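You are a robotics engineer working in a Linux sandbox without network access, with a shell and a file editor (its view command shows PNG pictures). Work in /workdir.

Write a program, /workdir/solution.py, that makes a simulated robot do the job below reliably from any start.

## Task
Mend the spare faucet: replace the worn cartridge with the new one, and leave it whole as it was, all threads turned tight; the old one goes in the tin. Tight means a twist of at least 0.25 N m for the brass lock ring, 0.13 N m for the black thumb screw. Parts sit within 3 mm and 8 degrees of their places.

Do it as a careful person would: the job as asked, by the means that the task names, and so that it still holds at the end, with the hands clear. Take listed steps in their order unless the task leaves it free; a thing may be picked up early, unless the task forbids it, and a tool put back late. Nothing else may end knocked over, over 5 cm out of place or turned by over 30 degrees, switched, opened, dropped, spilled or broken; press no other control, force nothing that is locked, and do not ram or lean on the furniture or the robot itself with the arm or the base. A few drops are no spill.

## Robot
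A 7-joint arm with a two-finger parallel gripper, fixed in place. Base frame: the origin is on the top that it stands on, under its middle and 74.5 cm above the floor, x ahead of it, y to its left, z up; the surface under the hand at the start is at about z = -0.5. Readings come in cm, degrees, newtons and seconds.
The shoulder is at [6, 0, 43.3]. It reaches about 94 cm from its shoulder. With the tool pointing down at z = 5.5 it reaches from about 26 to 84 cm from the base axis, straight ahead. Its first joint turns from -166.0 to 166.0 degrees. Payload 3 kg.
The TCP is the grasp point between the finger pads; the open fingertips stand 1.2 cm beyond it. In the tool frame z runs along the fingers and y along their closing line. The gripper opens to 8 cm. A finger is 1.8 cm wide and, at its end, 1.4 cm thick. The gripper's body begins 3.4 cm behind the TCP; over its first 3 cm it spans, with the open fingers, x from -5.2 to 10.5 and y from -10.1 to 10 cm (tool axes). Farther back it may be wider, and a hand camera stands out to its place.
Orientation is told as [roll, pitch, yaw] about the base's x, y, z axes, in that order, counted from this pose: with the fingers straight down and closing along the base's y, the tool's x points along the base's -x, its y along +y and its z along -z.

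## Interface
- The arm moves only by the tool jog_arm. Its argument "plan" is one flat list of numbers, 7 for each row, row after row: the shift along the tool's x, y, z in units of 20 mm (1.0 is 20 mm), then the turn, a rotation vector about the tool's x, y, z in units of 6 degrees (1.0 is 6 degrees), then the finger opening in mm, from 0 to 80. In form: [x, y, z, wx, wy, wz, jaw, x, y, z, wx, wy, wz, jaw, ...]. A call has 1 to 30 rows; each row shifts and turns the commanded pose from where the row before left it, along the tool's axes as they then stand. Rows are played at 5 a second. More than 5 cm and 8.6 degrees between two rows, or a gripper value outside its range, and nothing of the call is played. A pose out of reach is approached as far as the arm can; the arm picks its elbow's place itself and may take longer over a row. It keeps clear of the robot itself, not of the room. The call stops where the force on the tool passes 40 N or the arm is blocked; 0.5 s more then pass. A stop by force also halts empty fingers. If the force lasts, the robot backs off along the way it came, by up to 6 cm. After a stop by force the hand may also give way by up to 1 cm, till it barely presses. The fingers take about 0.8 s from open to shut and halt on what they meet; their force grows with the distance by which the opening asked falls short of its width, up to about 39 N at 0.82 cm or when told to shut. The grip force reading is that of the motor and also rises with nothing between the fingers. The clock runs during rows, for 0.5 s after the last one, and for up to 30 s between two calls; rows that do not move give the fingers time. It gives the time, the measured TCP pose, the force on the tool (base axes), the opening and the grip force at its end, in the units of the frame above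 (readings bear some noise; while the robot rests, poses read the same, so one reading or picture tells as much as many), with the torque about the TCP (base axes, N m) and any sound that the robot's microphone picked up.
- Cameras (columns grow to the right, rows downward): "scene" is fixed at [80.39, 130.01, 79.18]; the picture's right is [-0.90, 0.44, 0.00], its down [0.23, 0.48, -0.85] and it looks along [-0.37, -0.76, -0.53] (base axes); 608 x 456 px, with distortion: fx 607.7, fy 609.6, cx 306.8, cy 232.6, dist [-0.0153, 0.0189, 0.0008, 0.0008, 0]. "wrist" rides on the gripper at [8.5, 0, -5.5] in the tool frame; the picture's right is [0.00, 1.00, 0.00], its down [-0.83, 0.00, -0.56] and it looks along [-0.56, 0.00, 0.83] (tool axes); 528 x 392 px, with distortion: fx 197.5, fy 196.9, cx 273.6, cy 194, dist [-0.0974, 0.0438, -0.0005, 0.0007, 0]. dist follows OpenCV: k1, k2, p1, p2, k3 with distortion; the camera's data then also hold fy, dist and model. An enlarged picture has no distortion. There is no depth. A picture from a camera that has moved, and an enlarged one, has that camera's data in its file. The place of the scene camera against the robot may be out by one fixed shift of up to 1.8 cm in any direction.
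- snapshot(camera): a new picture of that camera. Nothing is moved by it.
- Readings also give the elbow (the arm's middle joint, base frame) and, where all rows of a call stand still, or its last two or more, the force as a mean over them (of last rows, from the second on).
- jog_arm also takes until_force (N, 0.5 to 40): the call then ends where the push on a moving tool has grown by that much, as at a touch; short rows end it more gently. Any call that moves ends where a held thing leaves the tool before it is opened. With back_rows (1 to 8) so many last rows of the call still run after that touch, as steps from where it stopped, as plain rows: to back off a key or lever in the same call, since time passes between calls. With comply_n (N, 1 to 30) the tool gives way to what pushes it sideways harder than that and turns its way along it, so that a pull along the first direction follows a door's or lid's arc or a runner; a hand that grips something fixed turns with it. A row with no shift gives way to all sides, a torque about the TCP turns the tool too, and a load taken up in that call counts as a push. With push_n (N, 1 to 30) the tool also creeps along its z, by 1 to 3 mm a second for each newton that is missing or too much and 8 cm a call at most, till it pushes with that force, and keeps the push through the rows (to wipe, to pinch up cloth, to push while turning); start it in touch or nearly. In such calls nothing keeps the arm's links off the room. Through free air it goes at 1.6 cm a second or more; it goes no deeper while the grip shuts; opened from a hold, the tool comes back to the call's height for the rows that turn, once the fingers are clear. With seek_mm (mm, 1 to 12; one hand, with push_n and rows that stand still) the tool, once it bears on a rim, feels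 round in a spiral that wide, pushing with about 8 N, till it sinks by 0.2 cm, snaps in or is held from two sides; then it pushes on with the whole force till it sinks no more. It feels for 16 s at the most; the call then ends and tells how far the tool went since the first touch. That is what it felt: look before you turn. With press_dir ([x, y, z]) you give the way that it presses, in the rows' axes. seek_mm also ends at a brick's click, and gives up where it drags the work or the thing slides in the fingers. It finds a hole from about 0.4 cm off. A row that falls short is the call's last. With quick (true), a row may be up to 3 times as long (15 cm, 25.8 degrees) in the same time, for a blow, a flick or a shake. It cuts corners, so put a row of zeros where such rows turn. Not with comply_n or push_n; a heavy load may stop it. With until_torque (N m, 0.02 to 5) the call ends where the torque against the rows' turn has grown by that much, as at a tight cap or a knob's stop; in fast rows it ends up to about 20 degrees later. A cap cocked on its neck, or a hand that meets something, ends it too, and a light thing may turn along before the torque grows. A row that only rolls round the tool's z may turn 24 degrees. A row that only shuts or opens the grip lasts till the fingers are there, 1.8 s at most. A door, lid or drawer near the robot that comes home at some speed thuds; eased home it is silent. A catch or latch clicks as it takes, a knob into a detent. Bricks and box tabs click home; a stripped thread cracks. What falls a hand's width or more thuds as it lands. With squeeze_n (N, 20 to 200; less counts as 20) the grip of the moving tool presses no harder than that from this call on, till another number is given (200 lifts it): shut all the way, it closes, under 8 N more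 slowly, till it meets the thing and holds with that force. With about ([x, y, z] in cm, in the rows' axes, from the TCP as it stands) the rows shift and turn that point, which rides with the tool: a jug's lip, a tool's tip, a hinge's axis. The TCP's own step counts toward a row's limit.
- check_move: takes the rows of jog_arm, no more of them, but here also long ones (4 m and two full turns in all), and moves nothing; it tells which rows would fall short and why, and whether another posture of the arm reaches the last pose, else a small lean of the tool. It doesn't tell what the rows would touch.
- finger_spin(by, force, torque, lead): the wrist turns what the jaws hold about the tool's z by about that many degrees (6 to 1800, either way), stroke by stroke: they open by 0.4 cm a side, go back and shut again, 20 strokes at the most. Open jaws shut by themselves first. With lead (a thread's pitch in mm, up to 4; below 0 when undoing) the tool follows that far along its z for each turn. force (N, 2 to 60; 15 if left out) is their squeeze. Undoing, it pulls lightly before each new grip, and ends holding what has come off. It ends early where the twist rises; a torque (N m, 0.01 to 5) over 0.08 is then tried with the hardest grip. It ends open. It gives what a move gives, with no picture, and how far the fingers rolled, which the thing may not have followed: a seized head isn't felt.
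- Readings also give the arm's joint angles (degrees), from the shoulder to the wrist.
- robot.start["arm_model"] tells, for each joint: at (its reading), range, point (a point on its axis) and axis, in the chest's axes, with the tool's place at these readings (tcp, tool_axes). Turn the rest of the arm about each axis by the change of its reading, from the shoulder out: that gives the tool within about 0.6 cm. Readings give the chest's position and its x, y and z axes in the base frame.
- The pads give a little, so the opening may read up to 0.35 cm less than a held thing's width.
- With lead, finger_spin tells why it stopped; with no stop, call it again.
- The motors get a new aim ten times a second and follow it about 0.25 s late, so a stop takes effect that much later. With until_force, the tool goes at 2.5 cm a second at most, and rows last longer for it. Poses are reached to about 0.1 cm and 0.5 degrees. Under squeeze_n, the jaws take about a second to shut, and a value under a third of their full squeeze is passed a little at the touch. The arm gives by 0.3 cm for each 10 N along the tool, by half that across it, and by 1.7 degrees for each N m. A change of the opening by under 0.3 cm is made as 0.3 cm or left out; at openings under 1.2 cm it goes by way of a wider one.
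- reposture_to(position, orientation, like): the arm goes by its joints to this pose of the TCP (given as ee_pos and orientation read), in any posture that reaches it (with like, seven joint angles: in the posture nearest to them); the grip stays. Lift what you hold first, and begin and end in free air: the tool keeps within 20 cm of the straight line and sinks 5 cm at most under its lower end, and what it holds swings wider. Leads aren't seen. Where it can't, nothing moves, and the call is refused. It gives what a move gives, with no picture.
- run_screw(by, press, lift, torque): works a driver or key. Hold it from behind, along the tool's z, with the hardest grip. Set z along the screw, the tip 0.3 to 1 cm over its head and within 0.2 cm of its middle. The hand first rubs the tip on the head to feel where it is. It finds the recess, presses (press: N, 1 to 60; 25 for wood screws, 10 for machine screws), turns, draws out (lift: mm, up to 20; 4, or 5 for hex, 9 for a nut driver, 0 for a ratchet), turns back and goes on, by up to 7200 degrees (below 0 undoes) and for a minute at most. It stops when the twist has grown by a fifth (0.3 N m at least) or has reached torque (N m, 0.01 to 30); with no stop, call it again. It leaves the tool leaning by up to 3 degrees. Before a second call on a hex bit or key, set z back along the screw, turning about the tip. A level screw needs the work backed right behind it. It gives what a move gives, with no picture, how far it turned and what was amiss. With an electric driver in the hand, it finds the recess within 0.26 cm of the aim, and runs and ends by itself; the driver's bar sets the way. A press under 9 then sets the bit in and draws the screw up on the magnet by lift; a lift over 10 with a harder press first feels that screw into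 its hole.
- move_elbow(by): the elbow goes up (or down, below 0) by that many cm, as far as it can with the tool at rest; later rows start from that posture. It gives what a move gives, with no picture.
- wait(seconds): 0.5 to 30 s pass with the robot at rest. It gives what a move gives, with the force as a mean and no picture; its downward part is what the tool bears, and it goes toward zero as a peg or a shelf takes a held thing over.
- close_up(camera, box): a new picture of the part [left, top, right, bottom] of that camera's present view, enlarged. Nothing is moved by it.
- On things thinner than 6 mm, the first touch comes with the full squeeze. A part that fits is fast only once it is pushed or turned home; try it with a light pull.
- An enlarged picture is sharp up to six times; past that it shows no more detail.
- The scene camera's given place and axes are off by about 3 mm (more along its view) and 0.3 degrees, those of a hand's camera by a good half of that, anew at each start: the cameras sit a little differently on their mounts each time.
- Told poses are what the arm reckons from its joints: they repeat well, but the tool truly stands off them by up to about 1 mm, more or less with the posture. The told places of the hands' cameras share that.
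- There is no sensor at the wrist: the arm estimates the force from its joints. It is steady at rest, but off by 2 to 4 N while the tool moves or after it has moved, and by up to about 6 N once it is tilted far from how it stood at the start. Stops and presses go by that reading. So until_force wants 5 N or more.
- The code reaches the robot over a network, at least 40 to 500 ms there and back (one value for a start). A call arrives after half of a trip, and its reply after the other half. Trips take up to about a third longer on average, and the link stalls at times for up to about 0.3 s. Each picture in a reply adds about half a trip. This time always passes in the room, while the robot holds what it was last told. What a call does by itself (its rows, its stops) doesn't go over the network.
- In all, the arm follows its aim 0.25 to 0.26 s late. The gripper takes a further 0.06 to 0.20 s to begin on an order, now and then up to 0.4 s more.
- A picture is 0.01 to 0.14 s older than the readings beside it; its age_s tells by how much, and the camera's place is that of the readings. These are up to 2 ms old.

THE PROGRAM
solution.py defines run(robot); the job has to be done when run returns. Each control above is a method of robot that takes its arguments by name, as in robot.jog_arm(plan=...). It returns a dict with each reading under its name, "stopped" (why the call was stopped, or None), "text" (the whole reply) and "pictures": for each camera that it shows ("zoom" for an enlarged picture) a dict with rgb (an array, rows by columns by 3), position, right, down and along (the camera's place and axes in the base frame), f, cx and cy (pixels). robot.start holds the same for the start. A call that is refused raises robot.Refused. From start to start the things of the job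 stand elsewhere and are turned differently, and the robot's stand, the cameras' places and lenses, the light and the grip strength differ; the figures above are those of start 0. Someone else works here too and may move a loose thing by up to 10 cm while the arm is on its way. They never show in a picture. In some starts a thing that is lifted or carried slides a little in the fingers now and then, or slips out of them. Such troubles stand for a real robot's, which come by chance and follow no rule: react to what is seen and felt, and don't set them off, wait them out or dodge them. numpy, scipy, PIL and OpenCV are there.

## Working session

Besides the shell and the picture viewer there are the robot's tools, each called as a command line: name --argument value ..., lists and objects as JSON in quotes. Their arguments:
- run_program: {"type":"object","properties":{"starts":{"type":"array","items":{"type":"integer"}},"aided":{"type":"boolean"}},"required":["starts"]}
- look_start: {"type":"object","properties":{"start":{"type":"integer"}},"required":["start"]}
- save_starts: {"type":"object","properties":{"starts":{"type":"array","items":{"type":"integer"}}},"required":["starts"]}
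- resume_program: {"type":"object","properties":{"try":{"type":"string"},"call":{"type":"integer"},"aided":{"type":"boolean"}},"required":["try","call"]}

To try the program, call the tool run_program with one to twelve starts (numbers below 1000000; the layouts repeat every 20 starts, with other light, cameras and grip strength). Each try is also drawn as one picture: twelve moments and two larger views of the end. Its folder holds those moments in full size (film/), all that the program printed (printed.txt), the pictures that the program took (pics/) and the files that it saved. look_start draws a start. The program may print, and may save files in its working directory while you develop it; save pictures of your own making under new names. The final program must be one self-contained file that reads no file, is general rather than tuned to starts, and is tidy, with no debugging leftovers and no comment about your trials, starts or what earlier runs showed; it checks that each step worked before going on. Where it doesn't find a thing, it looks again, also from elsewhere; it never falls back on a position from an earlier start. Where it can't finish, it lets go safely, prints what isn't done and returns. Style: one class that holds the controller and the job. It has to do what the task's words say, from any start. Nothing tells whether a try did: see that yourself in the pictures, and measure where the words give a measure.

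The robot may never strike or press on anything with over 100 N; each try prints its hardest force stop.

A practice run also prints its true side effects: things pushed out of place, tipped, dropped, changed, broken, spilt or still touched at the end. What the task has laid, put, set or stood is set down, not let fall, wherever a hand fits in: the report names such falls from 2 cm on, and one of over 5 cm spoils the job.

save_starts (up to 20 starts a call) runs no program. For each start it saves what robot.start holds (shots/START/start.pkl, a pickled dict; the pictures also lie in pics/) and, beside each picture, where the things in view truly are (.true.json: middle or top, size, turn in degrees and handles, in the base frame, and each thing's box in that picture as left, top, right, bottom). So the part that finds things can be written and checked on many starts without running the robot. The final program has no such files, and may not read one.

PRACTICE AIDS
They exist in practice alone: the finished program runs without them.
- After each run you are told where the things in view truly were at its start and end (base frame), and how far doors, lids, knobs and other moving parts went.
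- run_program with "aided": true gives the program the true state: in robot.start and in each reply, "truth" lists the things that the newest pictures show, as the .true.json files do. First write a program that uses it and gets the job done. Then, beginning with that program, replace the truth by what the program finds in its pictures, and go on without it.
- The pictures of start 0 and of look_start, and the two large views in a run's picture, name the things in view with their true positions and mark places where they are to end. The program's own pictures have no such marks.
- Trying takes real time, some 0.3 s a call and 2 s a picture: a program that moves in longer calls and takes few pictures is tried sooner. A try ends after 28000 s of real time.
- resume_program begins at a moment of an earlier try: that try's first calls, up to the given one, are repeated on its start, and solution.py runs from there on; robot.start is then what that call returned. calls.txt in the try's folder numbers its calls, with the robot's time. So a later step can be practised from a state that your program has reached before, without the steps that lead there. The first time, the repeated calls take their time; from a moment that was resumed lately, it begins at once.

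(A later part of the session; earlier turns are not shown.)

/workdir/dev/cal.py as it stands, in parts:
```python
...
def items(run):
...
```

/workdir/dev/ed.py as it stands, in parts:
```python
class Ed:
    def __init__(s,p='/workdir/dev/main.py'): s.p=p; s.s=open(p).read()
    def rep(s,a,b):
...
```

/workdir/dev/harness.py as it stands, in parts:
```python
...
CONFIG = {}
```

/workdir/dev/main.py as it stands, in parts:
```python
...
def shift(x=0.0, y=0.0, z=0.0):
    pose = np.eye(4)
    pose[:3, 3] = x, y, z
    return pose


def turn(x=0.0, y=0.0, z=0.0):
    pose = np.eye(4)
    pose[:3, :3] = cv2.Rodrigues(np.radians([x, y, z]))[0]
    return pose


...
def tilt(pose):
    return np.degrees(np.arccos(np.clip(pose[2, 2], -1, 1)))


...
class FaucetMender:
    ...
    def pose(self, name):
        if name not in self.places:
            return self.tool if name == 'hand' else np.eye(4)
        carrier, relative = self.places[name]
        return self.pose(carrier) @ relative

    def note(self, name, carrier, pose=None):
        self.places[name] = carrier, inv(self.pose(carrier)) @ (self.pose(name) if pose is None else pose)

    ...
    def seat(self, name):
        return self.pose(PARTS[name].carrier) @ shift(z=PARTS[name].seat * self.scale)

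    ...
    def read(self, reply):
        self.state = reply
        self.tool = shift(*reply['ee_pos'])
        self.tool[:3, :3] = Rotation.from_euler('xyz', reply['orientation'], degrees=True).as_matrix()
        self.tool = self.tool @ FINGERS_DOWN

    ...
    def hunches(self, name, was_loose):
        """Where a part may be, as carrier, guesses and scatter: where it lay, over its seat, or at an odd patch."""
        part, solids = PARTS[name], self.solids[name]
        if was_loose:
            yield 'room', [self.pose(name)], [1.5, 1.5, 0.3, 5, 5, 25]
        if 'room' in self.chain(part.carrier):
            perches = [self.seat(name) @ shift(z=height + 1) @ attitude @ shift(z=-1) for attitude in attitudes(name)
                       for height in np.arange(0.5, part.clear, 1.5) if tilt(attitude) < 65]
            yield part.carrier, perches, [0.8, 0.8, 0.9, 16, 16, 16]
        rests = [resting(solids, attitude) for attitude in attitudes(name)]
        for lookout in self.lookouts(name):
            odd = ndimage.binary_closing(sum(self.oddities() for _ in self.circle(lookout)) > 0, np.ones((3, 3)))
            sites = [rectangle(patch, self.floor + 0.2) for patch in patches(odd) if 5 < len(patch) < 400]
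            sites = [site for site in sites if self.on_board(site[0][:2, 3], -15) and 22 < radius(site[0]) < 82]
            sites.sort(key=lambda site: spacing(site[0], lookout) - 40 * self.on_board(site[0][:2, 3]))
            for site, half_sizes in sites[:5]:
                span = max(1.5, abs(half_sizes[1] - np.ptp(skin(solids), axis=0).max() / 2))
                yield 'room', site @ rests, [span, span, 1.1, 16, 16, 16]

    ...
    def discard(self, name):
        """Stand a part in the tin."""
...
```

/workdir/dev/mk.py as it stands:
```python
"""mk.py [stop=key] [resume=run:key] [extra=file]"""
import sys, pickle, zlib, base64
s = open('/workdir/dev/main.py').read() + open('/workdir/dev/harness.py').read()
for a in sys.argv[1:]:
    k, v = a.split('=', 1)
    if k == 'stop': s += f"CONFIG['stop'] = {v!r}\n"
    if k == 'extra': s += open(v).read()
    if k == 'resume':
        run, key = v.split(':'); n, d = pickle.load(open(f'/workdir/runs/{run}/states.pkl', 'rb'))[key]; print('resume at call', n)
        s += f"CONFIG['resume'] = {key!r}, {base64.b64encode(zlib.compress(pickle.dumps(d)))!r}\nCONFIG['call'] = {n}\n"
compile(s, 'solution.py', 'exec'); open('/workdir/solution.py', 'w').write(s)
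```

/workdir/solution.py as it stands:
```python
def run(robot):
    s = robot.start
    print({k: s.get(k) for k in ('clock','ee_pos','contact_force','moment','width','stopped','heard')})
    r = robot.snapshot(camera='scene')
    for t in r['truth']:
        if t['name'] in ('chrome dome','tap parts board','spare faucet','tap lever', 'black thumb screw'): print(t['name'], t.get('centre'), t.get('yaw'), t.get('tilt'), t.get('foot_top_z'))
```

```bash
cd /workdir; cat dev/ed.py; python3 - <<'E'
s=open('dev/main.py').read()
old="""                       for height in np.arange(0.5, part.clear, 1.5) if tilt(attitude) < 65]
"""
new=old+"""            if name == 'lever':  # its handle may have dropped onto the spout
                perches += [self.seat(name) @ shift(x, 0, 1.5) @ turn(y=pitch) for x in (0, 1) for pitch in (50, 75)]
"""
assert s.count(old)==1
open('dev/main.py','w').write(s.replace(old,new))
E
python3 dev/mk.py stop="remove lever"; sed -n 168,181p runs/056_start119/calls.txt | tr '\n' ';'; for s in 112 113 114 115 116 117 118 121 122 123; do echo "$s: $(grep -c close_up runs/056_start$s/calls.txt) close-ups"; done
```

```text
class Ed:
    def __init__(s,p='/workdir/dev/main.py'): s.p=p; s.s=open(p).read()
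    def rep(s,a,b):
        assert s.s.count(a)==1,(s.s.count(a),a); s.s=s.s.replace(a,b)
    def span(s,a,b,new):
        i=s.s.index(a); j=s.s.index(b,i); s.s=s.s[:i]+new+s.s[j:]
    def save(s): compile(s.s,s.p,'exec'); open(s.p,'w').write(s.s)
168 336.3 s close_up;169 339.4 s jog_arm;170 342.5 s jog_arm;171 344.4 s jog_arm;172 347.0 s jog_arm;173 348.4 s jog_arm;174 350.1 s jog_arm;175 351.5 s jog_arm;176 353.1 s jog_arm;177 353.5 s check_move;178 356.7 s jog_arm;179 358.1 s reposture_to;180 359.1 s jog_arm;181 359.4 s close_up;112: 74 close-ups
113: 68 close-ups
114: 68 close-ups
115: 68 close-ups
116: 71 close-ups
117: 71 close-ups
118: 68 close-ups
121: 68 close-ups
122: 71 close-ups
123: 68 close-ups
```

run_program --starts '[119]' --aided true

```text
start 119: the program ran to its end; ended at 220 s after 107 calls; force stops 0; side effects: none; picture: runs/063_start119/film.png
truly, at the start (base frame, cm): new cartridge middle [44.5, 25.9, 3.6], turned 103.0 degrees; tap lever middle [49.1, 40.6, 13.3], turned -133.0 degrees; chrome dome middle [51.5, 38.4, 10.3], turned -133.0 degrees; black thumb screw middle [51.5, 38.4, 13.8], turned -68.0 degrees; scrap top [58.6, 59.5, 0.5], turned -133.0 degrees
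truly, at the end (base frame, cm): new cartridge middle [44.5, 25.9, 3.6], turned 103.0 degrees; tap lever middle [49.2, 40.6, 13.3], turned -133.0 degrees; chrome dome middle [51.5, 38.4, 10.3], turned -133.0 degrees; black thumb screw middle [51.5, 38.4, 13.8], turned -68.0 degrees; scrap top [58.6, 59.5, 0.5], turned -133.0 degrees; tap parts board middle [47.6, 42.1, -0.4], turned -133.0 degrees; spare faucet middle [49.3, 40.5, 5.1], turned -133.0 degrees; tin middle [58.6, 59.5, 1.4], turned -133.0 degrees; tap leaflet middle [69.7, 22.2, 12.4], turned -132.0 degrees
```

```bash
cd /workdir; cat > dev/x119.py <<'E'
def _lose(j):
    j.threaded.discard('screw'); j.opening = 1.5; j.aim = j.tool
    j.note('lever', 'lost', shift(z=2.5) @ j.pose('lever'))
CONFIG['remove lever'] = _lose
E
python3 dev/mk.py resume="063_start119:remove lever" extra=dev/x119.py
```

```text
resume at call 107
```

resume_program --try "056_start119" --call 181 --aided true

```text
start 119: the program ran to its end; ended at 2595 s after 1258 calls; force stops 0; side effects: none; picture: runs/064_start119/film.png
truly, at the start (base frame, cm): new cartridge middle [44.5, 25.9, 3.6], turned 103.0 degrees; tap lever middle [49.1, 40.6, 13.3], turned -133.0 degrees; chrome dome middle [51.5, 38.4, 10.3], turned -133.0 degrees; black thumb screw middle [51.5, 38.4, 13.8], turned -68.0 degrees; scrap top [58.6, 59.5, 0.5], turned -133.0 degrees
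truly, at the end (base frame, cm): tap lever middle [49.2, 40.7, 13.3], turned -135.0 degrees; chrome dome middle [51.5, 38.3, 10.3], turned -138.0 degrees; black thumb screw middle [51.5, 38.3, 13.8], turned 157.0 degrees; worn cartridge middle [57.0, 57.7, 4.0], turned -90.0 degrees; scrap top [58.6, 59.5, 0.5], turned -133.0 degrees; spare faucet middle [49.3, 40.5, 5.1], turned -134.0 degrees; tap parts board middle [47.6, 42.1, -0.4], turned -133.0 degrees; tap leaflet middle [69.7, 22.2, 12.4], turned -132.0 degrees; tin middle [58.6, 59.5, 1.4], turned -133.0 degrees
The faucet is mended.
```

```bash
cd /workdir; grep -v "stroke\|twist\|steer\|elbow \|  pull\|check \|STOP stopped in row.*torque" runs/064_start119/log.txt | cut -c1-170 | head -110
```

```text
121 378s   hunch 0 lever faucet 0.564 err [ 0.05 -0.04  0.25] tilt 76.4/76 yaw 1.9 9.4s
134 404s   hunch 3 screw lever 0.208 err [16.38  9.15 13.17] tilt 0.0/180 5.0s
159 445s   hunch 9 screw room 0.012 err [10.41 15.3   1.54] tilt 50.0/180 5.5s
171 467s   hunch 12 screw room 0.153 err [ 9.06 -5.37 -0.18] tilt 96.1/180 5.5s
183 489s   hunch 15 screw room 0.454 err [0.11 0.06 0.42] tilt 179.4/180 5.6s
196 512s   hunch 18 screw room 0.234 err [-14.22  -4.82   0.6 ] tilt 99.9/180 5.4s
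208 533s   hunch 21 screw room 0.275 err [-17.77  -1.84  -0.98] tilt 99.2/180 5.8s
236 579s   hunch 27 screw room 0.064 err [11.78 11.52  0.89] tilt 79.5/180 5.3s
248 601s   hunch 30 screw room 0.154 err [ 8.92 -5.41 -0.19] tilt 102.9/180 5.4s
260 623s   hunch 33 screw room 0.478 err [0.1  0.06 0.46] tilt 179.5/180 5.6s
274 649s   hunch 36 screw room 0.328 err [17.72 25.03 -0.57] tilt 96.6/180 6.2s
288 676s   hunch 39 screw room 0.256 err [-15.26  -4.09  -1.27] tilt 97.5/180 5.6s
313 717s   hunch 45 screw room 0.506 err [0.11 0.06 0.43] tilt 179.5/180 5.3s
317 733s approach 39 wrist 47 lean 31 gap [2.72] at [-3.11 -0.78] r 60 0.1s
318 733s see #48 faucet room 0.589 err [-0.04  0.06 -0.01] tilt 0.0/0 yaw -0.6  1.4s
321 740s grip lever 3.578 39.9 [-0.04  0.02 -0.  ] [-1.0, -1.0, 0.6] -137.0 F-133 L-4/76 N-34
325 745s see #49 lever hand 0.456 err [0.13 0.01 0.15] tilt 75.2/76 yaw 0.3 chg [0.04 0.01 0.11] [-0.1 -1.3  1.3] 0.5s
325 745s   lifted lever 39 [-1.3, -1.4, -1.6]
331 762s approach 323 wrist 125 lean 29 gap [2.15] at [ 9.3  15.89] r 44 0.3s
332 762s see #51 lever hand 0.49 err [-0.09 -0.01  0.08] tilt 14.8/16 yaw -1.3 chg [-0.25  0.01  0.1 ] [-0.1 -0.3  0.4] 0.4s
335 767s release lever room dz 0.055 [-0.8, -1.5, -1.7] tilt 14 F-133 L90/14 N-34
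351 789s   hunch 52 lever room 0.545 err [0.1  0.05 0.09] tilt 0.0/0 yaw 0.1 3.1s
357 813s approach 39 wrist 125 lean 0 gap [1.51] at [ 9.24 15.99] r 44 0.1s
358 813s see #55 lever room 0.616 err [ 0.01  0.1  -0.1 ] tilt 0.0/0 yaw -1.0  0.6s
361 819s grip lever 3.618 39.9 [-0.04 -0.03  0.02] [-0.6, -1.1, -0.5] -43.0 F-133 L90/0 N-34
364 822s see #56 lever hand 0.483 err [ 0.02 -0.01 -0.1 ] tilt 0.2/0 yaw 0.7 chg [-0.03  0.02 -0.02] [-0.2  0.  -1.7] 0.6s
364 822s   lifted lever 39 [-1.9, -0.1, -1.1]
368 832s approach 323 wrist -8 lean 0 gap [1.34] at [ 5.   23.96] r 35 0.6s
369 832s see #58 lever hand 0.434 err [ 0.1  -0.01 -0.19] tilt 2.5/1 yaw -0.7 chg [ 0.04 -0.   -0.05] [0.5 2.4 1.5] 0.6s
372 838s release lever room dz 0.042 [-1.7, -1.0, -1.3] tilt 0 F-133 L-45/0 N-34
376 842s see #59 lever room 0.654 err [ 0.    0.08 -0.09] tilt 0.0/0 yaw -0.4  0.6s
382 853s approach 468 wrist 1 lean 0 gap [0.7] at [-5.29 -0.36] r 60 0.4s
383 853s see #60 faucet room 0.601 err [-0.02  0.03 -0.01] tilt 0.0/0 yaw -0.3  1.6s
386 861s grip dome 5.136 39.8 [-0.    0.02  0.07] [-0.8, -0.4, -0.4] -133.0 F-133 L-45/0 N-34
387 861s heard pop
390 869s see #61 dome hand 0.426 err [-0.06  0.02 -0.09] tilt 0.7/0 chg [-0.06 -0.01  0.16] [ 0.1 -0.6 -0. ] 0.6s
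390 869s   lifted dome 468 [-0.5, -0.9, -1.2]
394 881s approach 856 wrist -13 lean 1 gap [1.47] at [ 7.25 11.73] r 48 0.7s
395 881s see #63 dome hand 0.512 err [ 0.01 -0.01 -0.13] tilt 0.2/1 chg [ 0.07  0.   -0.02] [0.1 0.1 0. ] 0.6s
398 886s release dome room dz -0.106 [-1.1, -1.0, -0.1] tilt 0 F-133 L-45/0 N-34
402 890s see #64 dome room 0.518 err [ 0.04  0.03 -0.01] tilt 0.0/0  0.6s
408 900s see #65 faucet room 0.565 err [-0.06  0.06 -0.02] tilt 0.0/0 yaw -0.9  1.3s
445 972s approach 468 wrist 1 lean 0 gap [1.23] at [-5.27 -0.33] r 60 0.3s
446 972s see #66 faucet room 0.561 err [-0.02 -0.02 -0.03] tilt 0.0/0 yaw 0.1  1.2s
449 980s grip ring 4.482 39.7 [ 0.01  0.01 -0.06] [-1.4, -0.6, -0.1] -168.0 F-134 L-44/0 N-33
453 987s see #67 ring hand 0.588 err [ 0.01  0.07 -0.15] tilt 0.4/0 chg [-0.09  0.02  0.29] [ 0.5 -0.  -0. ] 0.4s
453 987s   lifted ring 468 [-1.2, -0.3, -1.1]
457 999s approach 696 wrist -57 lean 0 gap [1.84] at [ 9.28 -8.21] r 68 0.6s
458 999s see #69 ring hand 0.625 err [ 0.01  0.06 -0.14] tilt 0.7/0 chg [-0.02 -0.01 -0.  ] [-0.1 -0.5  0. ] 0.4s
461 1005s release ring room dz -0.165 [-0.7, -1.0, 0.1] tilt 1 F-134 L-44/0 N-33
465 1009s see #70 ring room 0.634 err [-0.02 -0.02  0.06] tilt 0.0/0  0.4s
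469 1016s approach 52 wrist -39 lean 0 gap [2.9] at [-5.35 -0.31] r 60 0.1s
470 1016s see #71 faucet room 0.624 err [ 0.03  0.05 -0.03] tilt 0.0/0 yaw -0.1  1.2s
473 1023s grip worn 0.945 39.6 [0.05 0.03 0.03] [-0.4, -0.2, 0.1] -134.0 F-134 L-44/0 N-33
477 1030s see #72 worn hand 0.701 err [ 0.02  0.06 -0.14] tilt 0.4/0 yaw -0.2 chg [-0.03  0.03  0.13] [0.  0.3 0. ] 0.5s
477 1030s   lifted worn 52 [0.6, -0.7, -1.3]
480 1038s approach 40 wrist -3 lean 0 gap [6.06] at [  3.95 -17.98] r 77 0.2s
481 1038s see #73 worn hand 0.701 err [ 0.02  0.13 -0.18] tilt 0.4/0 yaw 0.1 chg [-0.03 -0.03  0.04] [ 0.1  0.2 -0. ] 0.5s
482 1038s tin #74 True ('err [ 0.15 -0.25  0.07] tilt 0.0/None yaw -2.0', array([ 7.78, 11.31])) [11.0, 7.8]
485 1046s release worn room dz -0.221 [-1.5, -0.6, -0.7] tilt 1 F-134 L-44/0 N-33
489 1050s see #75 worn room 0.619 err [-0.02 -0.07  0.05] tilt 0.0/0 yaw 0.2  0.5s
493 1058s approach 52 wrist 25 lean 0 gap [2.9] at [-8.89 13.47] r 46 0.2s
494 1058s see #76 new room 0.674 err [ 0.03 -0.04  0.05] tilt 0.0/0 yaw -0.9  0.5s
497 1064s grip new 0.945 40.1 [-0.05  0.01  0.08] [-0.1, -0.1, -1.4] 103.0 F-134 L-44/0 N-33
500 1066s see #77 new hand 0.647 err [ 0.04  0.07 -0.17] tilt 0.5/0 yaw -0.9 chg [-0.14 -0.02  0.25] [-0.1  0.5 -0. ] 0.5s
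500 1066s   lifted new 52 [-1.2, -1.3, -1.3]
502 1066s STOP stopped in row 4: the held thing left the tool; the commanded pose is   -0.15 -53.2
502 1069s !! SETBACK a part slipped out of the fingers ['fit', 'insert', 'reach', 'approach', 'approach', 'travel', 'play'] [8.6, 19.0, 21.9, 143.0, -20.6, 20.4, -53.2]
519 1094s   hunch 78 new faucet 0.12 err [ 0.93 18.29  7.59] tilt 0.0/90 yaw 2.4 8.9s
543 1136s   hunch 84 new room 0.584 err [-0.23  0.22  0.46] tilt 91.7/90 yaw -0.9 9.0s
544 1147s NOGRASP new 52 [-0.7, -1.4, -0.4]
549 1162s approach 1728 wrist -115 lean 3 gap [0.54] at [-15.62  13.11] r 49 0.2s
550 1162s see #87 new room 0.574 err [-0.15  0.17  0.07] tilt 91.7/90 yaw -0.2  0.5s
553 1167s grip new 2.211 40.1 [ 0.12  0.04 -0.18] [-0.5, -1.4, 0.1] 47.0 F-134 L-44/0 N1
556 1170s see #88 new hand 0.554 err [-0.09  0.16  0.01] tilt 90.2/90 yaw 0.1 chg [0.02 0.02 0.01] [-0.1 -1.5 -0.2] 0.4s
556 1170s   lifted new 1728 [-1.0, -1.2, -1.0]
560 1177s approach 720 wrist -79 lean 3 gap [2.71] at [-7.79 14.62] r 45 0.7s
561 1177s see #90 new hand 0.518 err [-0.17 -0.04  0.03] tilt 89.9/90 yaw 0.2 chg [ 0.01 -0.02 -0.01] [ 0.1 -0.1 -0.2] 0.5s
564 1183s release new room dz -0.065 [-1.8, 0.6, -0.1] tilt 90 F-134 L-44/0 N-45
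579 1204s   hunch 91 new room 0.563 err [-0.18 -0.05  0.43] tilt 91.0/90 yaw -0.4 2.5s
580 1208s NOGRASP new 52 [-0.8, 0.3, -1.4]
585 1222s approach 1728 wrist 101 lean 16 gap [0.79] at [-7.96 14.35] r 45 0.3s
586 1222s see #94 new room 0.515 err [ 0.02 -0.04  0.06] tilt 91.0/90 yaw -0.3  0.6s
589 1228s grip new 2.211 39.9 [0.15 0.05 0.14] [-0.5, -1.3, -1.4] 90.0 F-134 L-44/0 N44
592 1230s MISS #95 new hand 0.228 err [-0.15  0.05 -0.06] tilt 89.8/90 yaw -0.1 chg [-0.12 -0.    0.09] [0.2 1.2 0.7] 0.5s
593 1230s MISS #96 new hand 0.209 err [-0.34  0.04 -0.19] tilt 89.1/90 yaw -0.1 chg [-0.29 -0.    0.25] [0.1 1.9 0.7] 0.5s
593 1230s   lifted new 1728 [0.7, -0.6, -1.8]
598 1250s approach 720 wrist 6 lean 67 gap [0.61] at [-2.75 23.71] r 35 0.4s
599 1250s MISS #98 new hand 0.203 err [-0.02 -0.09  0.14] tilt 10.3/7 yaw 44.9 chg [ 0.16 -0.03  0.22] [ 0.2 -2.3  0.4] 0.5s
600 1250s MISS #99 new hand 0.143 err [-0.03 -0.33  0.11] tilt 11.5/7 yaw 44.9 chg [-0.22 -0.03 -0.18] [ 0.1 19.5  0.1] 0.4s
603 1255s release new room dz 0.155 [0.8, -3.2, 1.4] tilt 7 F-134 L-44/0 N0
622 1285s   hunch 100 new room 0.611 err [ 0.08 -0.    0.28] tilt 0.0/0 yaw 7.2 2.4s
627 1302s approach 52 wrist -33 lean 0 gap [2.9] at [-2.52 23.31] r 36 0.1s
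628 1302s see #103 new room 0.629 err [-0.01 -0.05  0.05] tilt 0.0/0 yaw 1.6  0.5s
631 1307s grip new 0.945 40.3 [-0.05  0.02  0.02] [-2.2, 0.4, 3.4] 47.0 F-134 L-44/0 N1
634 1310s see #104 new hand 0.654 err [-0.    0.11 -0.19] tilt 0.2/0 yaw 0.6 chg [-0.11  0.02  0.21] [-0.   0.2  0. ] 0.5s
634 1310s   lifted new 52 [0.7, -0.6, -1.6]
637 1316s approach 4 wrist -39 lean 0 gap [6.41] at [-5.35 -0.33] r 60 0.1s
638 1316s see #105 faucet room 0.624 err [ 0.06  0.07 -0.03] tilt 0.0/0 yaw -0.2  0.9s
639 1316s see #106 new hand 0.629 err [ 0.01  0.05 -0.2 ] tilt 0.3/0 yaw 0.7 chg [-0.02  0.    0.04] [ 0.1  0.4 -0. ] 0.5s
641 1320s see #107 new hand 0.645 err [-0.    0.1  -0.22] tilt 0.5/0 yaw 1.3 chg [-0.03 -0.03 -0.02] [ 0.1  0.2 -0. ] 0.5s
646 1337s release new faucet dz -0.161 [-4.4, -4.3, 16.8] tilt 0 F-134 L-44/0 N0
653 1345s approach 4 wrist -39 lean 0 gap [1.49] at [-5.34 -0.41] r 60 0.0s
656 1355s PRESS new 0.026 0 F-134 L-44/0 N0
660 1365s approach 468 wrist -57 lean 0 gap [1.68] at [ 9.36 -8.14] r 68 0.3s
661 1365s see #108 ring room 0.635 err [ 0.01 -0.01  0.06] tilt 0.0/0  0.4s
664 1372s grip ring 4.452 40.1 [-0.1   0.04 -0.07] [-0.2, -0.8, 0.2] 143.0 F-134 L-44/0 N0
667 1374s see #109 ring hand 0.616 err [ 0.    0.02 -0.16] tilt 0.6/0 chg [-0.06  0.03  0.18] [-0.1 -0.6  0. ] 0.4s
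667 1374s   lifted ring 468 [-1.2, -0.2, -1.5]
670 1380s approach 18 wrist 1 lean 1 gap [0.99] at [-5.34 -0.46] r 60 0.1s
```

```bash
cd /workdir; cp dev/main.py dev/main_064.py; cat dev/x6.py; cat dev/f.sh; grep -n "SETBACK" runs/064_start119/log.txt | cut -c1-200; python3 dev/mk.py extra=dev/x6.py
```

```text
rng = np.random.default_rng()
CONFIG['drops'] = {'remove lever': rng.uniform(3, 6), 'remove dome': rng.uniform(5.5, 8), 'remove ring': rng.uniform(5, 7.5), 'discard worn': rng.uniform(4.5, 7), 'fit new': rng.uniform(0.8, 4), 'fasten ring': rng.uniform(0.8, 4), 'fit dome': rng.uniform(0.8, 4), 'fit lever': rng.uniform(0.8, 4)}
CONFIG['drops'] = {k: v for k, v in CONFIG['drops'].items() if rng.uniform() < 0.35}
CONFIG['most'] = 1700

awk -v a=$2 -v b=$3 '$1>=a && $1<=b' runs/$1/log.txt | grep -E "${4:-grip |release|approach|SETBACK|MISS|hunch.* 0\.[4567][0-9]* err|PRESS|DROP}" | sed -E "s/'//g; s/ F-?[0-9]+ L.*//; s/ [0-9.]+s$//; s/^([0-9]+) [0-9]+s/\1/; s/  +/ /g" | cut -c1-${5:-130}
105:502 1069s !! SETBACK a part slipped out of the fingers ['fit', 'insert', 'reach', 'approach', 'approach', 'travel', 'play'] [8.6, 19.0, 21.9, 143.0, -20.6, 20.4, -53.2]
```

```bash
cd /workdir; cat > dev/x7.py <<'E'
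rng = np.random.default_rng()
CONFIG['drops'] = {'remove lever': rng.uniform(2.6, 5), 'remove dome': rng.uniform(4, 7), 'remove ring': rng.uniform(3.5, 6.5), 'discard worn': rng.uniform(3.5, 6.5), 'fit new': rng.uniform(0.6, 3), 'fasten ring': rng.uniform(0.6, 3), 'fit dome': rng.uniform(0.6, 3), 'fit lever': rng.uniform(0.6, 3)}
CONFIG['drops'] = {k: v for k, v in CONFIG['drops'].items() if rng.uniform() < (0.7 if k == 'remove lever' else 0.22)}
CONFIG['most'] = 1900
E
python3 dev/mk.py extra=dev/x7.py
```

```text
(no output)
```

run_program --starts '[40,41,42,43,45,46,48,50,52,54,57,58]' --aided true

```text
start 40: the program ran to its end; ended at 1588 s after 850 calls; force stops 1, the hardest at 40 N; side effects: none; picture: runs/065_start40/film.png
truly, at the start (base frame, cm): new cartridge middle [30.3, 18.6, 4.0], turned -57.0 degrees; tap lever middle [36.9, 33.5, 13.9], turned -138.0 degrees; chrome dome middle [39.1, 31.0, 10.9], turned -138.0 degrees; black thumb screw middle [39.1, 31.0, 14.4], turned -138.0 degrees; scrap top [48.4, 51.6, 0.9], turned -138.0 degrees; spare faucet middle [37.0, 33.4, 5.5], turned -138.0 degrees; tap parts board middle [35.6, 35.0, 0.0], turned -138.0 degrees; tin middle [48.4, 51.6, 1.8], turned -138.0 degrees
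truly, at the end (base frame, cm): tap lever middle [36.8, 33.3, 13.9], turned -135.0 degrees; chrome dome middle [39.1, 30.9, 10.9], turned -158.0 degrees; black thumb screw middle [39.1, 30.9, 14.4], turned 16.0 degrees; worn cartridge middle [48.1, 51.5, 4.5], turned -180.0 degrees; scrap top [48.4, 51.6, 0.9], turned -138.0 degrees; spare faucet middle [37.1, 33.3, 5.5], turned -139.0 degrees; tap parts board middle [35.6, 35.0, 0.0], turned -138.0 degrees; tap leaflet middle [51.2, 8.4, 13.4], turned -136.0 degrees; tin middle [48.4, 51.6, 1.8], turned -138.0 degrees
The faucet is mended.

start 41: the program ran to its end; ended at 1695 s after 1036 calls; force stops 0; side effects: none; picture: runs/065_start41/film.png
truly, at the start (base frame, cm): new cartridge middle [21.2, 30.7, 3.5], turned -32.0 degrees; tap lever middle [21.1, 47.2, 13.1], turned -101.0 degrees; chrome dome middle [24.3, 46.5, 10.2], turned -101.0 degrees; black thumb screw middle [24.3, 46.5, 13.7], turned 116.0 degrees; scrap top [19.2, 69.1, 0.3], turned -101.0 degrees; spare faucet middle [21.2, 47.1, 4.9], turned -101.0 degrees
truly, at the end (base frame, cm): tap lever middle [21.2, 47.3, 13.1], turned -102.0 degrees; chrome dome middle [24.4, 46.5, 10.2], turned -102.0 degrees; black thumb screw middle [24.4, 46.5, 13.6], turned -117.0 degrees; worn cartridge middle [19.2, 68.8, 3.8], turned -57.0 degrees; scrap top [19.2, 69.1, 0.3], turned -101.0 degrees; spare faucet middle [21.3, 47.2, 4.9], turned -102.0 degrees; tap parts board middle [19.0, 47.6, -0.5], turned -101.0 degrees; tap leaflet middle [46.1, 34.2, 13.0], turned -100.0 degrees; tin middle [19.2, 69.1, 1.1], turned -101.0 degrees
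The faucet is mended.

start 42: the program ran to its end; ended at 1332 s after 740 calls; force stops 0; side effects: none; picture: runs/065_start42/film.png
truly, at the start (base frame, cm): new cartridge middle [51.4, 17.1, 3.8], turned 82.0 degrees; tap lever middle [54.6, 31.7, 13.1], turned -141.0 degrees; chrome dome middle [56.6, 29.2, 10.3], turned -141.0 degrees; black thumb screw middle [56.6, 29.2, 13.6], turned -141.0 degrees; scrap top [67.7, 49.6, 0.8], turned -141.0 degrees; tap leaflet middle [69.7, 10.2, 13.1], turned -140.0 degrees; spare faucet middle [54.7, 31.6, 5.2], turned -141.0 degrees
truly, at the end (base frame, cm): tap lever middle [54.6, 31.3, 13.1], turned -139.0 degrees; chrome dome middle [56.7, 28.9, 10.3], turned -143.0 degrees; black thumb screw middle [56.7, 28.9, 13.6], turned 15.0 degrees; worn cartridge middle [66.1, 48.5, 4.2], turned -96.0 degrees; scrap top [67.7, 49.6, 0.8], turned -141.0 degrees; spare faucet middle [54.9, 31.3, 5.2], turned -143.0 degrees; tap parts board middle [53.4, 33.3, 0.0], turned -141.0 degrees; tap leaflet middle [69.7, 10.2, 13.1], turned -140.0 degrees; tin middle [67.7, 49.6, 1.8], turned -141.0 degrees
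The faucet is mended.

start 43: the program ran to its end; ended at 1781 s after 867 calls; force stops 1, the hardest at 82 N; side effects: none; picture: runs/065_start43/film.png
truly, at the start (base frame, cm): new cartridge middle [25.8, 16.5, 3.7], turned -78.0 degrees; tap lever middle [43.5, 32.7, 13.3], turned -141.0 degrees; chrome dome middle [45.5, 30.2, 10.4], turned -141.0 degrees; black thumb screw middle [45.5, 30.2, 13.8], turned -36.0 degrees; scrap top [55.4, 50.1, 0.7], turned -141.0 degrees; tap leaflet middle [58.8, 7.6, 12.7], turned -131.0 degrees
truly, at the end (base frame, cm): tap lever middle [43.5, 32.8, 13.3], turned -142.0 degrees; chrome dome middle [45.5, 30.2, 10.4], turned -143.0 degrees; black thumb screw middle [45.5, 30.2, 13.8], turned 2.0 degrees; worn cartridge middle [55.4, 50.3, 4.1], turned -95.0 degrees; scrap top [55.4, 50.1, 0.7], turned -141.0 degrees; spare faucet middle [43.6, 32.7, 5.2], turned -142.0 degrees; tap parts board middle [42.2, 34.4, -0.2], turned -141.0 degrees; tap leaflet middle [58.8, 7.6, 12.7], turned -131.0 degrees; tin middle [55.4, 50.1, 1.6], turned -141.0 degrees
The faucet is mended.

start 45: the program ran to its end; ended at 1358 s after 817 calls; force stops 0; side effects: none; picture: runs/065_start45/film.png
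truly, at the start (base frame, cm): new cartridge middle [28.8, 1.2, 3.9], turned -175.0 degrees; tap lever middle [51.8, 4.6, 13.8], turned -176.0 degrees; chrome dome middle [52.0, 1.2, 10.9], turned -176.0 degrees; black thumb screw middle [52.0, 1.2, 14.5], turned 177.0 degrees; scrap top [71.6, 11.8, 0.6], turned -176.0 degrees; spare faucet middle [51.8, 4.5, 5.4], turned -176.0 degrees; tap parts board middle [51.6, 6.6, -0.2], turned -176.0 degrees; tin middle [71.6, 11.8, 1.5], turned -176.0 degrees; tap leaflet middle [55.1, -26.1, 13.3], turned -165.0 degrees
truly, at the end (base frame, cm): tap lever middle [51.8, 4.6, 13.9], turned -175.0 degrees; chrome dome middle [52.1, 1.2, 10.9], turned -166.0 degrees; black thumb screw middle [52.1, 1.2, 14.4], turned -154.0 degrees; worn cartridge middle [71.6, 12.1, 4.3], turned -135.0 degrees; scrap top [71.7, 11.8, 0.6], turned -176.0 degrees; spare faucet middle [51.9, 4.5, 5.4], turned -176.0 degrees; tap parts board middle [51.7, 6.6, -0.2], turned -176.0 degrees; tap leaflet middle [55.1, -26.1, 13.3], turned -165.0 degrees; tin middle [71.7, 11.8, 1.5], turned -176.0 degrees
The faucet is mended.

start 46: the program ran to its end; ended at 3670 s after 1791 calls; force stops 0; side effects: bt worn was dropped, not set down; picture: runs/065_start46/film.png
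truly, at the start (base frame, cm): new cartridge middle [30.3, 30.7, 3.3], turned 91.0 degrees; tap lever middle [35.4, 40.3, 12.5], turned -125.0 degrees; chrome dome middle [38.0, 38.4, 9.8], turned -125.0 degrees; black thumb screw middle [38.0, 38.4, 13.2], turned 169.0 degrees; scrap top [42.5, 60.8, 0.3], turned -125.0 degrees; spare faucet middle [35.6, 40.2, 4.7], turned -125.0 degrees; tap parts board middle [33.7, 41.5, -0.5], turned -125.0 degrees
truly, at the end (base frame, cm): new cartridge middle [30.2, 30.7, 3.3], turned 91.0 degrees; tap lever middle [16.8, 30.9, 1.2], turned -171.0 degrees; brass lock ring middle [20.9, 40.1, 0.8], turned 21.0 degrees; chrome dome middle [30.2, 53.2, 1.3], turned -173.0 degrees; black thumb screw middle [17.3, 27.8, 1.7], turned 66.0 degrees; worn cartridge middle [58.7, 39.7, 0.6], turned 142.0 degrees; scrap top [42.5, 60.8, 0.3], turned -125.0 degrees; spare faucet middle [35.6, 40.1, 4.7], turned -126.0 degrees; tap parts board middle [33.7, 41.5, -0.5], turned -125.0 degrees; tin middle [42.5, 60.8, 1.2], turned -125.0 degrees; tap leaflet middle [57.7, 21.1, 11.8], turned -127.0 degrees
Not done (the worn part is nowhere to be seen): put the worn cartridge in the tin; fit the new cartridge; fit and tighten the lock ring; fit the dome; fit the lever; fit and tighten the thumb screw

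start 48: the program ran to its end; ended at 1287 s after 770 calls; force stops 1, the hardest at 40 N; side effects: none; picture: runs/065_start48/film.png
truly, at the start (base frame, cm): new cartridge middle [33.9, 27.0, 4.3], turned 116.0 degrees; tap lever middle [48.2, 40.5, 14.2], turned -139.0 degrees; chrome dome middle [50.4, 38.0, 11.2], turned -139.0 degrees; black thumb screw middle [50.4, 38.0, 14.7], turned -139.0 degrees; scrap top [59.7, 58.5, 1.1], turned -139.0 degrees; tap leaflet middle [65.3, 21.0, 12.9], turned -139.0 degrees; spare faucet middle [48.3, 40.4, 5.8], turned -139.0 degrees
truly, at the end (base frame, cm): tap lever middle [48.3, 40.6, 14.2], turned -140.0 degrees; chrome dome middle [50.5, 38.0, 11.2], turned -137.0 degrees; black thumb screw middle [50.5, 38.0, 14.7], turned -111.0 degrees; worn cartridge middle [58.1, 57.5, 4.7], turned -95.0 degrees; scrap top [59.7, 58.5, 1.1], turned -139.0 degrees; spare faucet middle [48.4, 40.4, 5.8], turned -139.0 degrees; tap parts board middle [46.9, 42.1, 0.2], turned -139.0 degrees; tap leaflet middle [65.3, 21.0, 12.9], turned -139.0 degrees; tin middle [59.7, 58.5, 2.1], turned -139.0 degrees
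The faucet is mended.

start 50: the program ran to its end; ended at 1717 s after 906 calls; force stops 0; side effects: none; picture: runs/065_start50/film.png
truly, at the start (base frame, cm): new cartridge middle [11.0, 34.8, 3.6], turned -148.0 degrees; tap lever middle [8.9, 48.4, 13.5], turned -102.0 degrees; chrome dome middle [12.3, 47.7, 10.6], turned -102.0 degrees; black thumb screw middle [12.3, 47.7, 14.2], turned -110.0 degrees; scrap top [7.5, 70.6, 0.4], turned -102.0 degrees; tap leaflet middle [32.7, 36.3, 12.5], turned -104.0 degrees; spare faucet middle [9.1, 48.3, 5.1], turned -102.0 degrees
truly, at the end (base frame, cm): tap lever middle [8.8, 48.2, 13.6], turned -98.0 degrees; chrome dome middle [12.2, 47.7, 10.6], turned -97.0 degrees; black thumb screw middle [12.2, 47.7, 14.2], turned -44.0 degrees; worn cartridge middle [7.6, 71.2, 4.0], turned -56.0 degrees; scrap top [7.5, 70.6, 0.4], turned -102.0 degrees; spare faucet middle [9.1, 48.4, 5.1], turned -102.0 degrees; tap parts board middle [6.9, 48.8, -0.5], turned -102.0 degrees; tap leaflet middle [32.7, 36.3, 12.5], turned -104.0 degrees; tin middle [7.5, 70.6, 1.3], turned -102.0 degrees
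The faucet is mended.

start 52: the program ran to its end; ended at 2646 s after 1901 calls; force stops 0; side effects: none; picture: runs/065_start52/film.png
truly, at the start (base frame, cm): new cartridge middle [17.0, 26.5, 3.7], turned -163.0 degrees; tap lever middle [16.2, 44.2, 13.0], turned -101.0 degrees; chrome dome middle [19.4, 43.6, 10.2], turned -101.0 degrees; black thumb screw middle [19.4, 43.6, 13.7], turned -38.0 degrees; scrap top [14.3, 65.0, 0.6], turned -101.0 degrees; spare faucet middle [16.4, 44.2, 5.1], turned -101.0 degrees; tap parts board middle [14.2, 44.6, -0.2], turned -101.0 degrees; tin middle [14.3, 65.0, 1.5], turned -101.0 degrees; tap leaflet middle [40.1, 34.8, 12.4], turned -97.0 degrees
truly, at the end (base frame, cm): new cartridge middle [19.5, 43.5, 9.7], turned 74.0 degrees; tap lever middle [5.1, 36.3, 1.5], turned -147.0 degrees; brass lock ring middle [19.4, 43.5, 11.0], turned -32.0 degrees; chrome dome middle [6.8, 54.0, 1.6], turned -141.0 degrees; black thumb screw middle [6.8, 33.7, 2.0], turned 145.0 degrees; worn cartridge middle [14.3, 64.9, 4.1], turned -58.0 degrees; scrap top [14.2, 65.0, 0.6], turned -101.0 degrees; spare faucet middle [16.5, 44.1, 5.1], turned -102.0 degrees; tap parts board middle [14.2, 44.6, -0.2], turned -101.0 degrees; tap leaflet middle [40.1, 34.8, 12.4], turned -97.0 degrees; tin middle [14.2, 65.0, 1.5], turned -101.0 degrees

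start 54: the program ran to its end; ended at 3130 s after 1901 calls; force stops 1, the hardest at 40 N; side effects: bt screw on the floor; picture: runs/065_start54/film.png
truly, at the start (base frame, cm): new cartridge middle [46.0, 16.6, 3.7], turned -3.0 degrees; tap lever middle [54.0, 21.9, 13.1], turned -145.0 degrees; chrome dome middle [55.9, 19.3, 10.3], turned -145.0 degrees; black thumb screw middle [55.9, 19.3, 13.8], turned 174.0 degrees; scrap top [68.2, 39.0, 0.6], turned -145.0 degrees; tap leaflet middle [69.1, -2.4, 13.7], turned -154.0 degrees; spare faucet middle [54.1, 21.8, 5.2], turned -145.0 degrees
truly, at the end (base frame, cm): tap lever middle [54.1, 21.9, 13.0], turned -148.0 degrees; chrome dome middle [55.8, 19.1, 10.3], turned -108.0 degrees; worn cartridge middle [68.3, 39.3, 4.1], turned -101.0 degrees; spare faucet middle [54.2, 21.7, 5.2], turned -147.0 degrees; tap parts board middle [52.9, 23.6, -0.2], turned -145.0 degrees; tap leaflet middle [69.1, -2.4, 13.7], turned -154.0 degrees

start 57: the program ran to its end; ended at 3413 s after 1901 calls; force stops 0; side effects: none; picture: runs/065_start57/film.png
truly, at the start (base frame, cm): new cartridge middle [45.5, 23.4, 3.5], turned 94.0 degrees; tap lever middle [55.2, 26.4, 12.9], turned -147.0 degrees; chrome dome middle [57.0, 23.7, 10.1], turned -147.0 degrees; black thumb screw middle [57.0, 23.7, 13.6], turned -128.0 degrees; scrap top [69.2, 42.5, 0.4], turned -147.0 degrees; spare faucet middle [55.3, 26.3, 4.9], turned -147.0 degrees; tap parts board middle [54.2, 28.1, -0.4], turned -147.0 degrees
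truly, at the end (base frame, cm): tap lever middle [55.4, 26.3, 12.9], turned -149.0 degrees; chrome dome middle [57.0, 23.5, 10.1], turned -110.0 degrees; worn cartridge middle [69.1, 42.4, 3.9], turned -101.0 degrees; scrap top [69.2, 42.5, 0.4], turned -147.0 degrees; spare faucet middle [55.4, 26.1, 4.9], turned -148.0 degrees; tap parts board middle [54.2, 28.1, -0.4], turned -147.0 degrees; tap leaflet middle [71.9, 1.8, 12.6], turned -139.0 degrees

start 58: the program ran to its end; ended at 1179 s after 720 calls; force stops 0; side effects: none; picture: runs/065_start58/film.png
truly, at the start (base frame, cm): new cartridge middle [42.4, 3.1, 3.6], turned 171.0 degrees; tap lever middle [56.1, 13.5, 13.1], turned -166.0 degrees; chrome dome middle [56.8, 10.4, 10.2], turned -166.0 degrees; black thumb screw middle [56.8, 10.4, 13.6], turned -166.0 degrees; scrap top [74.8, 24.2, 0.4], turned -166.0 degrees; tap leaflet middle [55.0, -13.0, 13.2], turned -165.0 degrees
truly, at the end (base frame, cm): tap lever middle [56.1, 13.5, 13.1], turned -168.0 degrees; chrome dome middle [56.7, 10.3, 10.2], turned 125.0 degrees; black thumb screw middle [56.7, 10.3, 13.6], turned -55.0 degrees; worn cartridge middle [74.6, 24.2, 3.9], turned -122.0 degrees; scrap top [74.8, 24.2, 0.4], turned -166.0 degrees; spare faucet middle [56.1, 13.3, 5.0], turned -167.0 degrees; tap parts board middle [55.5, 15.5, -0.4], turned -166.0 degrees; tap leaflet middle [55.0, -13.0, 13.2], turned -165.0 degrees; tin middle [74.8, 24.2, 1.3], turned -166.0 degrees
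The faucet is mended.
```

```bash
cd /workdir; grep -c DROP runs/065_start*/log.txt | tr '\n' ' '; echo; for s in 43 40 48 54; do echo "== $s"; grep -B5 -A4 "STOP.*passed its limit" runs/065_start$s/log.txt | cut -c1-150; done; for s in 46 52 54 57; do echo "== $s"; grep "DROP\|SETBACK\|====" runs/065_start$s/log.txt | cut -c1-120 | sed 's/ elbow.*//' | tr '\n' ';'; echo; done
```

```text
runs/065_start40/log.txt:3 runs/065_start41/log.txt:2 runs/065_start42/log.txt:1 runs/065_start43/log.txt:3 runs/065_start45/log.txt:4 runs/065_start46/log.txt:3 runs/065_start48/log.txt:2 runs/065_start50/log.txt:4 runs/065_start52/log.txt:3 runs/065_start54/log.txt:2 runs/065_start57/log.txt:2 runs/065_start58/log.txt:2 
== 43
439 954s   steer True h 4.781 off [-0.05  0.  ] [-1.4, 0.6, -2.7] tilt 0
440 954s see #74 new hand 0.671 err [-0.03  0.   -0.13] tilt 0.2/1 yaw -0.3 chg [ 0.02 -0.01 -0.03] [ 0.1 -0.  -0. ] 0.6s
441 957s   steer True h 3.835 off [0.03 0.07] [0.0, -1.3, -0.1] tilt 1
442 958s   steer True h 3.584 off [ 0.  -0.1] [-0.8, -1.1, -1.4] tilt 0
443 961s   steer False h 2.884 off [ 0.02 -0.1 ] [-2.1, 0.4, -1.4] tilt 0
445 968s STOP stopped in row 19: the force on the tool passed its limit at 82 N (the  0.19 9.0
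445 973s release new faucet dz -0.066 [-2.0, -1.4, -0.6] tilt 0 F-142 L45/0 N0
452 983s elbow 28.0 17.0 [-0.07 -0.01  0.09] 1.5
453 986s approach 4 wrist 45 lean 0 gap [1.53] at [-5.3  -0.23] r 50 0.1s
456 997s PRESS new -0.001 0 F-142 L45/0 N0
== 40
== 48
211 392s   pull lever 2.77 [-0.2, -0.8, -0.7]
212 392s see #34 lever hand 0.566 err [-0.02 -0.06  0.06] tilt 3.4/4 yaw 0.4 chg [ 0.02  0.01 -0.1 ] [-0.3  3.4 -0.5] 0.8s
212 392s   lifted lever 39 [-0.2, -0.8, -0.7]
216 406s approach 482 wrist -66 lean 4 gap [0.74] at [ 9.61 22.01] r 39 0.9s
217 406s see #36 lever hand 0.502 err [-0.12  0.01  0.04] tilt 0.4/1 yaw 0.1 chg [-0.03  0.01  0.03] [ 0.2  0.1 -0.1] 0.8s
220 409s STOP stopped in row 6: the force on the tool passed its limit at 40 N (the   -0.05 15.5
220 411s release lever room dz 0.102 [0.2, 0.0, -0.3] tilt 1 F-139 L-90/1 N-15
224 414s see #37 lever room 0.524 err [ 0.03 -0.07 -0.1 ] tilt 0.0/0 yaw -0.6  0.9s
224 414s ==== remove dome elbow [-9. 12. 11.]
228 423s approach 468 wrist -4 lean 0 gap [0.61] at [-5.44 -0.05] r 58 0.5s
== 54
1272 2177s   steer True h 2.038 off [ 0.03 -0.05] [1.5, -1.8, -1.5] tilt 2
1273 2178s   steer True h 1.658 off [-0.04  0.04] [1.1, -1.1, -1.4] tilt 2
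1274 2181s   steer False h 0.068 off [ 0.07 -0.  ] [1.4, -2.0, -0.5] tilt 2
1274 2181s release lever faucet dz 0.068 [1.4, -2.0, -0.5] tilt 2 F-147 L-1/2 N-1
1281 2187s elbow 19.6 8.9 [-0.08  0.04  0.05] 1.2
1284 2191s STOP stopped in row 10: the force on the tool passed its limit at 40 N (the  0.03 -96.7
1285 2195s PRESS lever -0.008 4 F-147 L-1/4 N-1
1285 2195s ==== fasten screw elbow [-1. 15.  5.]
1297 2210s   hunch 226 screw lever 0.278 err [   7.16 -146.04   86.66] tilt 16.8/90 5.9s
1320 2244s elbow 31.1 13.8 [0.07 0.02 0.03] 1.4
== 46
0 0s ==== survey;101 218s ==== remove lever;167 343s DROP lever [-5.3   0.11 15.79];167 347s !! SETBACK a part slipped out of the fingers ['remove', 'take', 'pick', 'pick', 'pull', 'pull', 'rise', 'go', ';218 452s ==== remove dome;230 474s DROP dome [-5.33  0.18 14.91];230 478s !! SETBACK a part slipped out of the fingers ['remove', 'take', 'pick', 'pick', 'pull', 'pull', 'rise', 'go', ';269 564s ==== remove ring;331 684s ==== discard worn;346 707s DROP worn [  2.31 -16.64  17.46];346 713s !! SETBACK a part slipped out of the fingers ['discard', 'set_down', 'approach', 'approach', 'travel', 'play'] ;642 1326s !! SETBACK the worn part is nowhere to be seen ['discard', 'recover', 'find', 'search'] [82.6, -11.7, -18.0, 1;936 1928s !! SETBACK the worn part is nowhere to be seen ['discard', 'recover', 'find', 'search'] [67.7, -11.3, -2.0, 15;1195 2466s !! SETBACK the worn part is nowhere to be seen ['discard', 'recover', 'find', 'search'] [80.0, -11.7, -15.3, ;1485 3062s !! SETBACK the worn part is nowhere to be seen ['discard', 'recover', 'find', 'search'] [71.9, -11.8, -17.6, ;1789 3660s !! SETBACK the worn part is nowhere to be seen ['discard', 'recover', 'find', 'search'] [49.0, -11.7, 17.8, 1;1789 3660s ==== get_clear;
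== 52
0 0s ==== survey;102 188s ==== remove lever;159 275s DROP lever [-1.56  3.06 15.85];159 280s !! SETBACK a part slipped out of the fingers ['remove', 'park', 'set_down', 'approach', 'approach', 'travel', ';216 377s ==== remove dome;240 417s ==== remove ring;302 518s DROP ring [-6.17 -9.15 15.83];302 524s !! SETBACK a part slipped out of the fingers ['remove', 'park', 'set_down', 'approach', 'approach', 'travel', ';347 586s ==== discard worn;371 632s ==== fit new;385 648s DROP new [-6.64 13.84 17.77];385 651s !! SETBACK a part slipped out of the fingers ['fit', 'insert', 'reach', 'approach', 'approach', 'travel', 'play;576 979s ==== fasten ring;1273 1793s !! SETBACK the ring does not tighten ['fasten', 'tighten'] [70.4, 27.1, 1.7, 142.6, -2.7, 10.3, -98.9];1365 1959s !! SETBACK the fingers missed a part ['fasten', 'tighten', 'grip_thread', 'grip', 'grip'] [61.0, 27.6, 8.2, 1;
== 54
0 0s ==== survey;103 194s ==== remove lever;187 328s DROP lever [-0.53  5.51 15.97];187 335s !! SETBACK a part slipped out of the fingers ['remove', 'park', 'set_down', 'approach', 'approach', 'travel', ';530 888s ==== remove dome;554 941s ==== remove ring;631 1073s ==== discard worn;655 1110s ==== fit new;782 1333s ==== fasten ring;918 1543s ==== fit dome;949 1594s ==== fit lever;1088 1853s DROP lever [-0.01 16.25  3.52];1088 1859s !! SETBACK a part slipped out of the fingers ['fit', 'take', 'park', 'set_down', 'approach', 'approach', 'tra;1285 2195s ==== fasten screw;1442 2431s !! SETBACK the screw part is nowhere to be seen ['fasten', 'recover', 'find', 'search'] [32.5, -11.8, -2.7, 1;1615 2695s !! SETBACK the screw part is nowhere to be seen ['fasten', 'recover', 'find', 'search'] [24.5, -11.9, 6.0, 15;1829 3021s !! SETBACK the screw part is nowhere to be seen ['fasten', 'recover', 'find',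 'search'] [19.5, -12.0, 11.3, 1;
== 57
0 0s ==== survey;104 209s ==== remove lever;167 316s DROP lever [-0.38 10.48 15.9 ];167 323s !! SETBACK a part slipped out of the fingers ['remove', 'park', 'set_down', 'approach', 'approach', 'travel', ';542 992s ==== remove dome;566 1049s ==== remove ring;636 1180s ==== discard worn;660 1221s ==== fit new;730 1342s DROP new [ 4.05 15.89 16.32];730 1350s !! SETBACK a part slipped out of the fingers ['fit', 'take', 'park', 'set_down', 'approach', 'approach', 'trav;789 1463s !! SETBACK a part slipped out of the fingers ['fit', 'take', 'park', 'set_down', 'approach', 'approach', 'trav;1019 1884s !! SETBACK a part slipped out of the fingers ['fit', 'take', 'pick', 'pick', 'back_off', 'go', 'play'] [26.3,;1146 2123s ==== fasten ring;1253 2302s ==== fit dome;1284 2357s ==== fit lever;1377 2535s ==== fasten screw;1576 2870s !! SETBACK the screw part is nowhere to be seen ['fasten', 'recover', 'find', 'search'] [24.1, -11.7, 13.2, 1;1793 3234s !! SETBACK the screw part is nowhere to be seen ['fasten', 'recover', 'find', 'search'] [28.4, -11.6, 8.7, 15;
```

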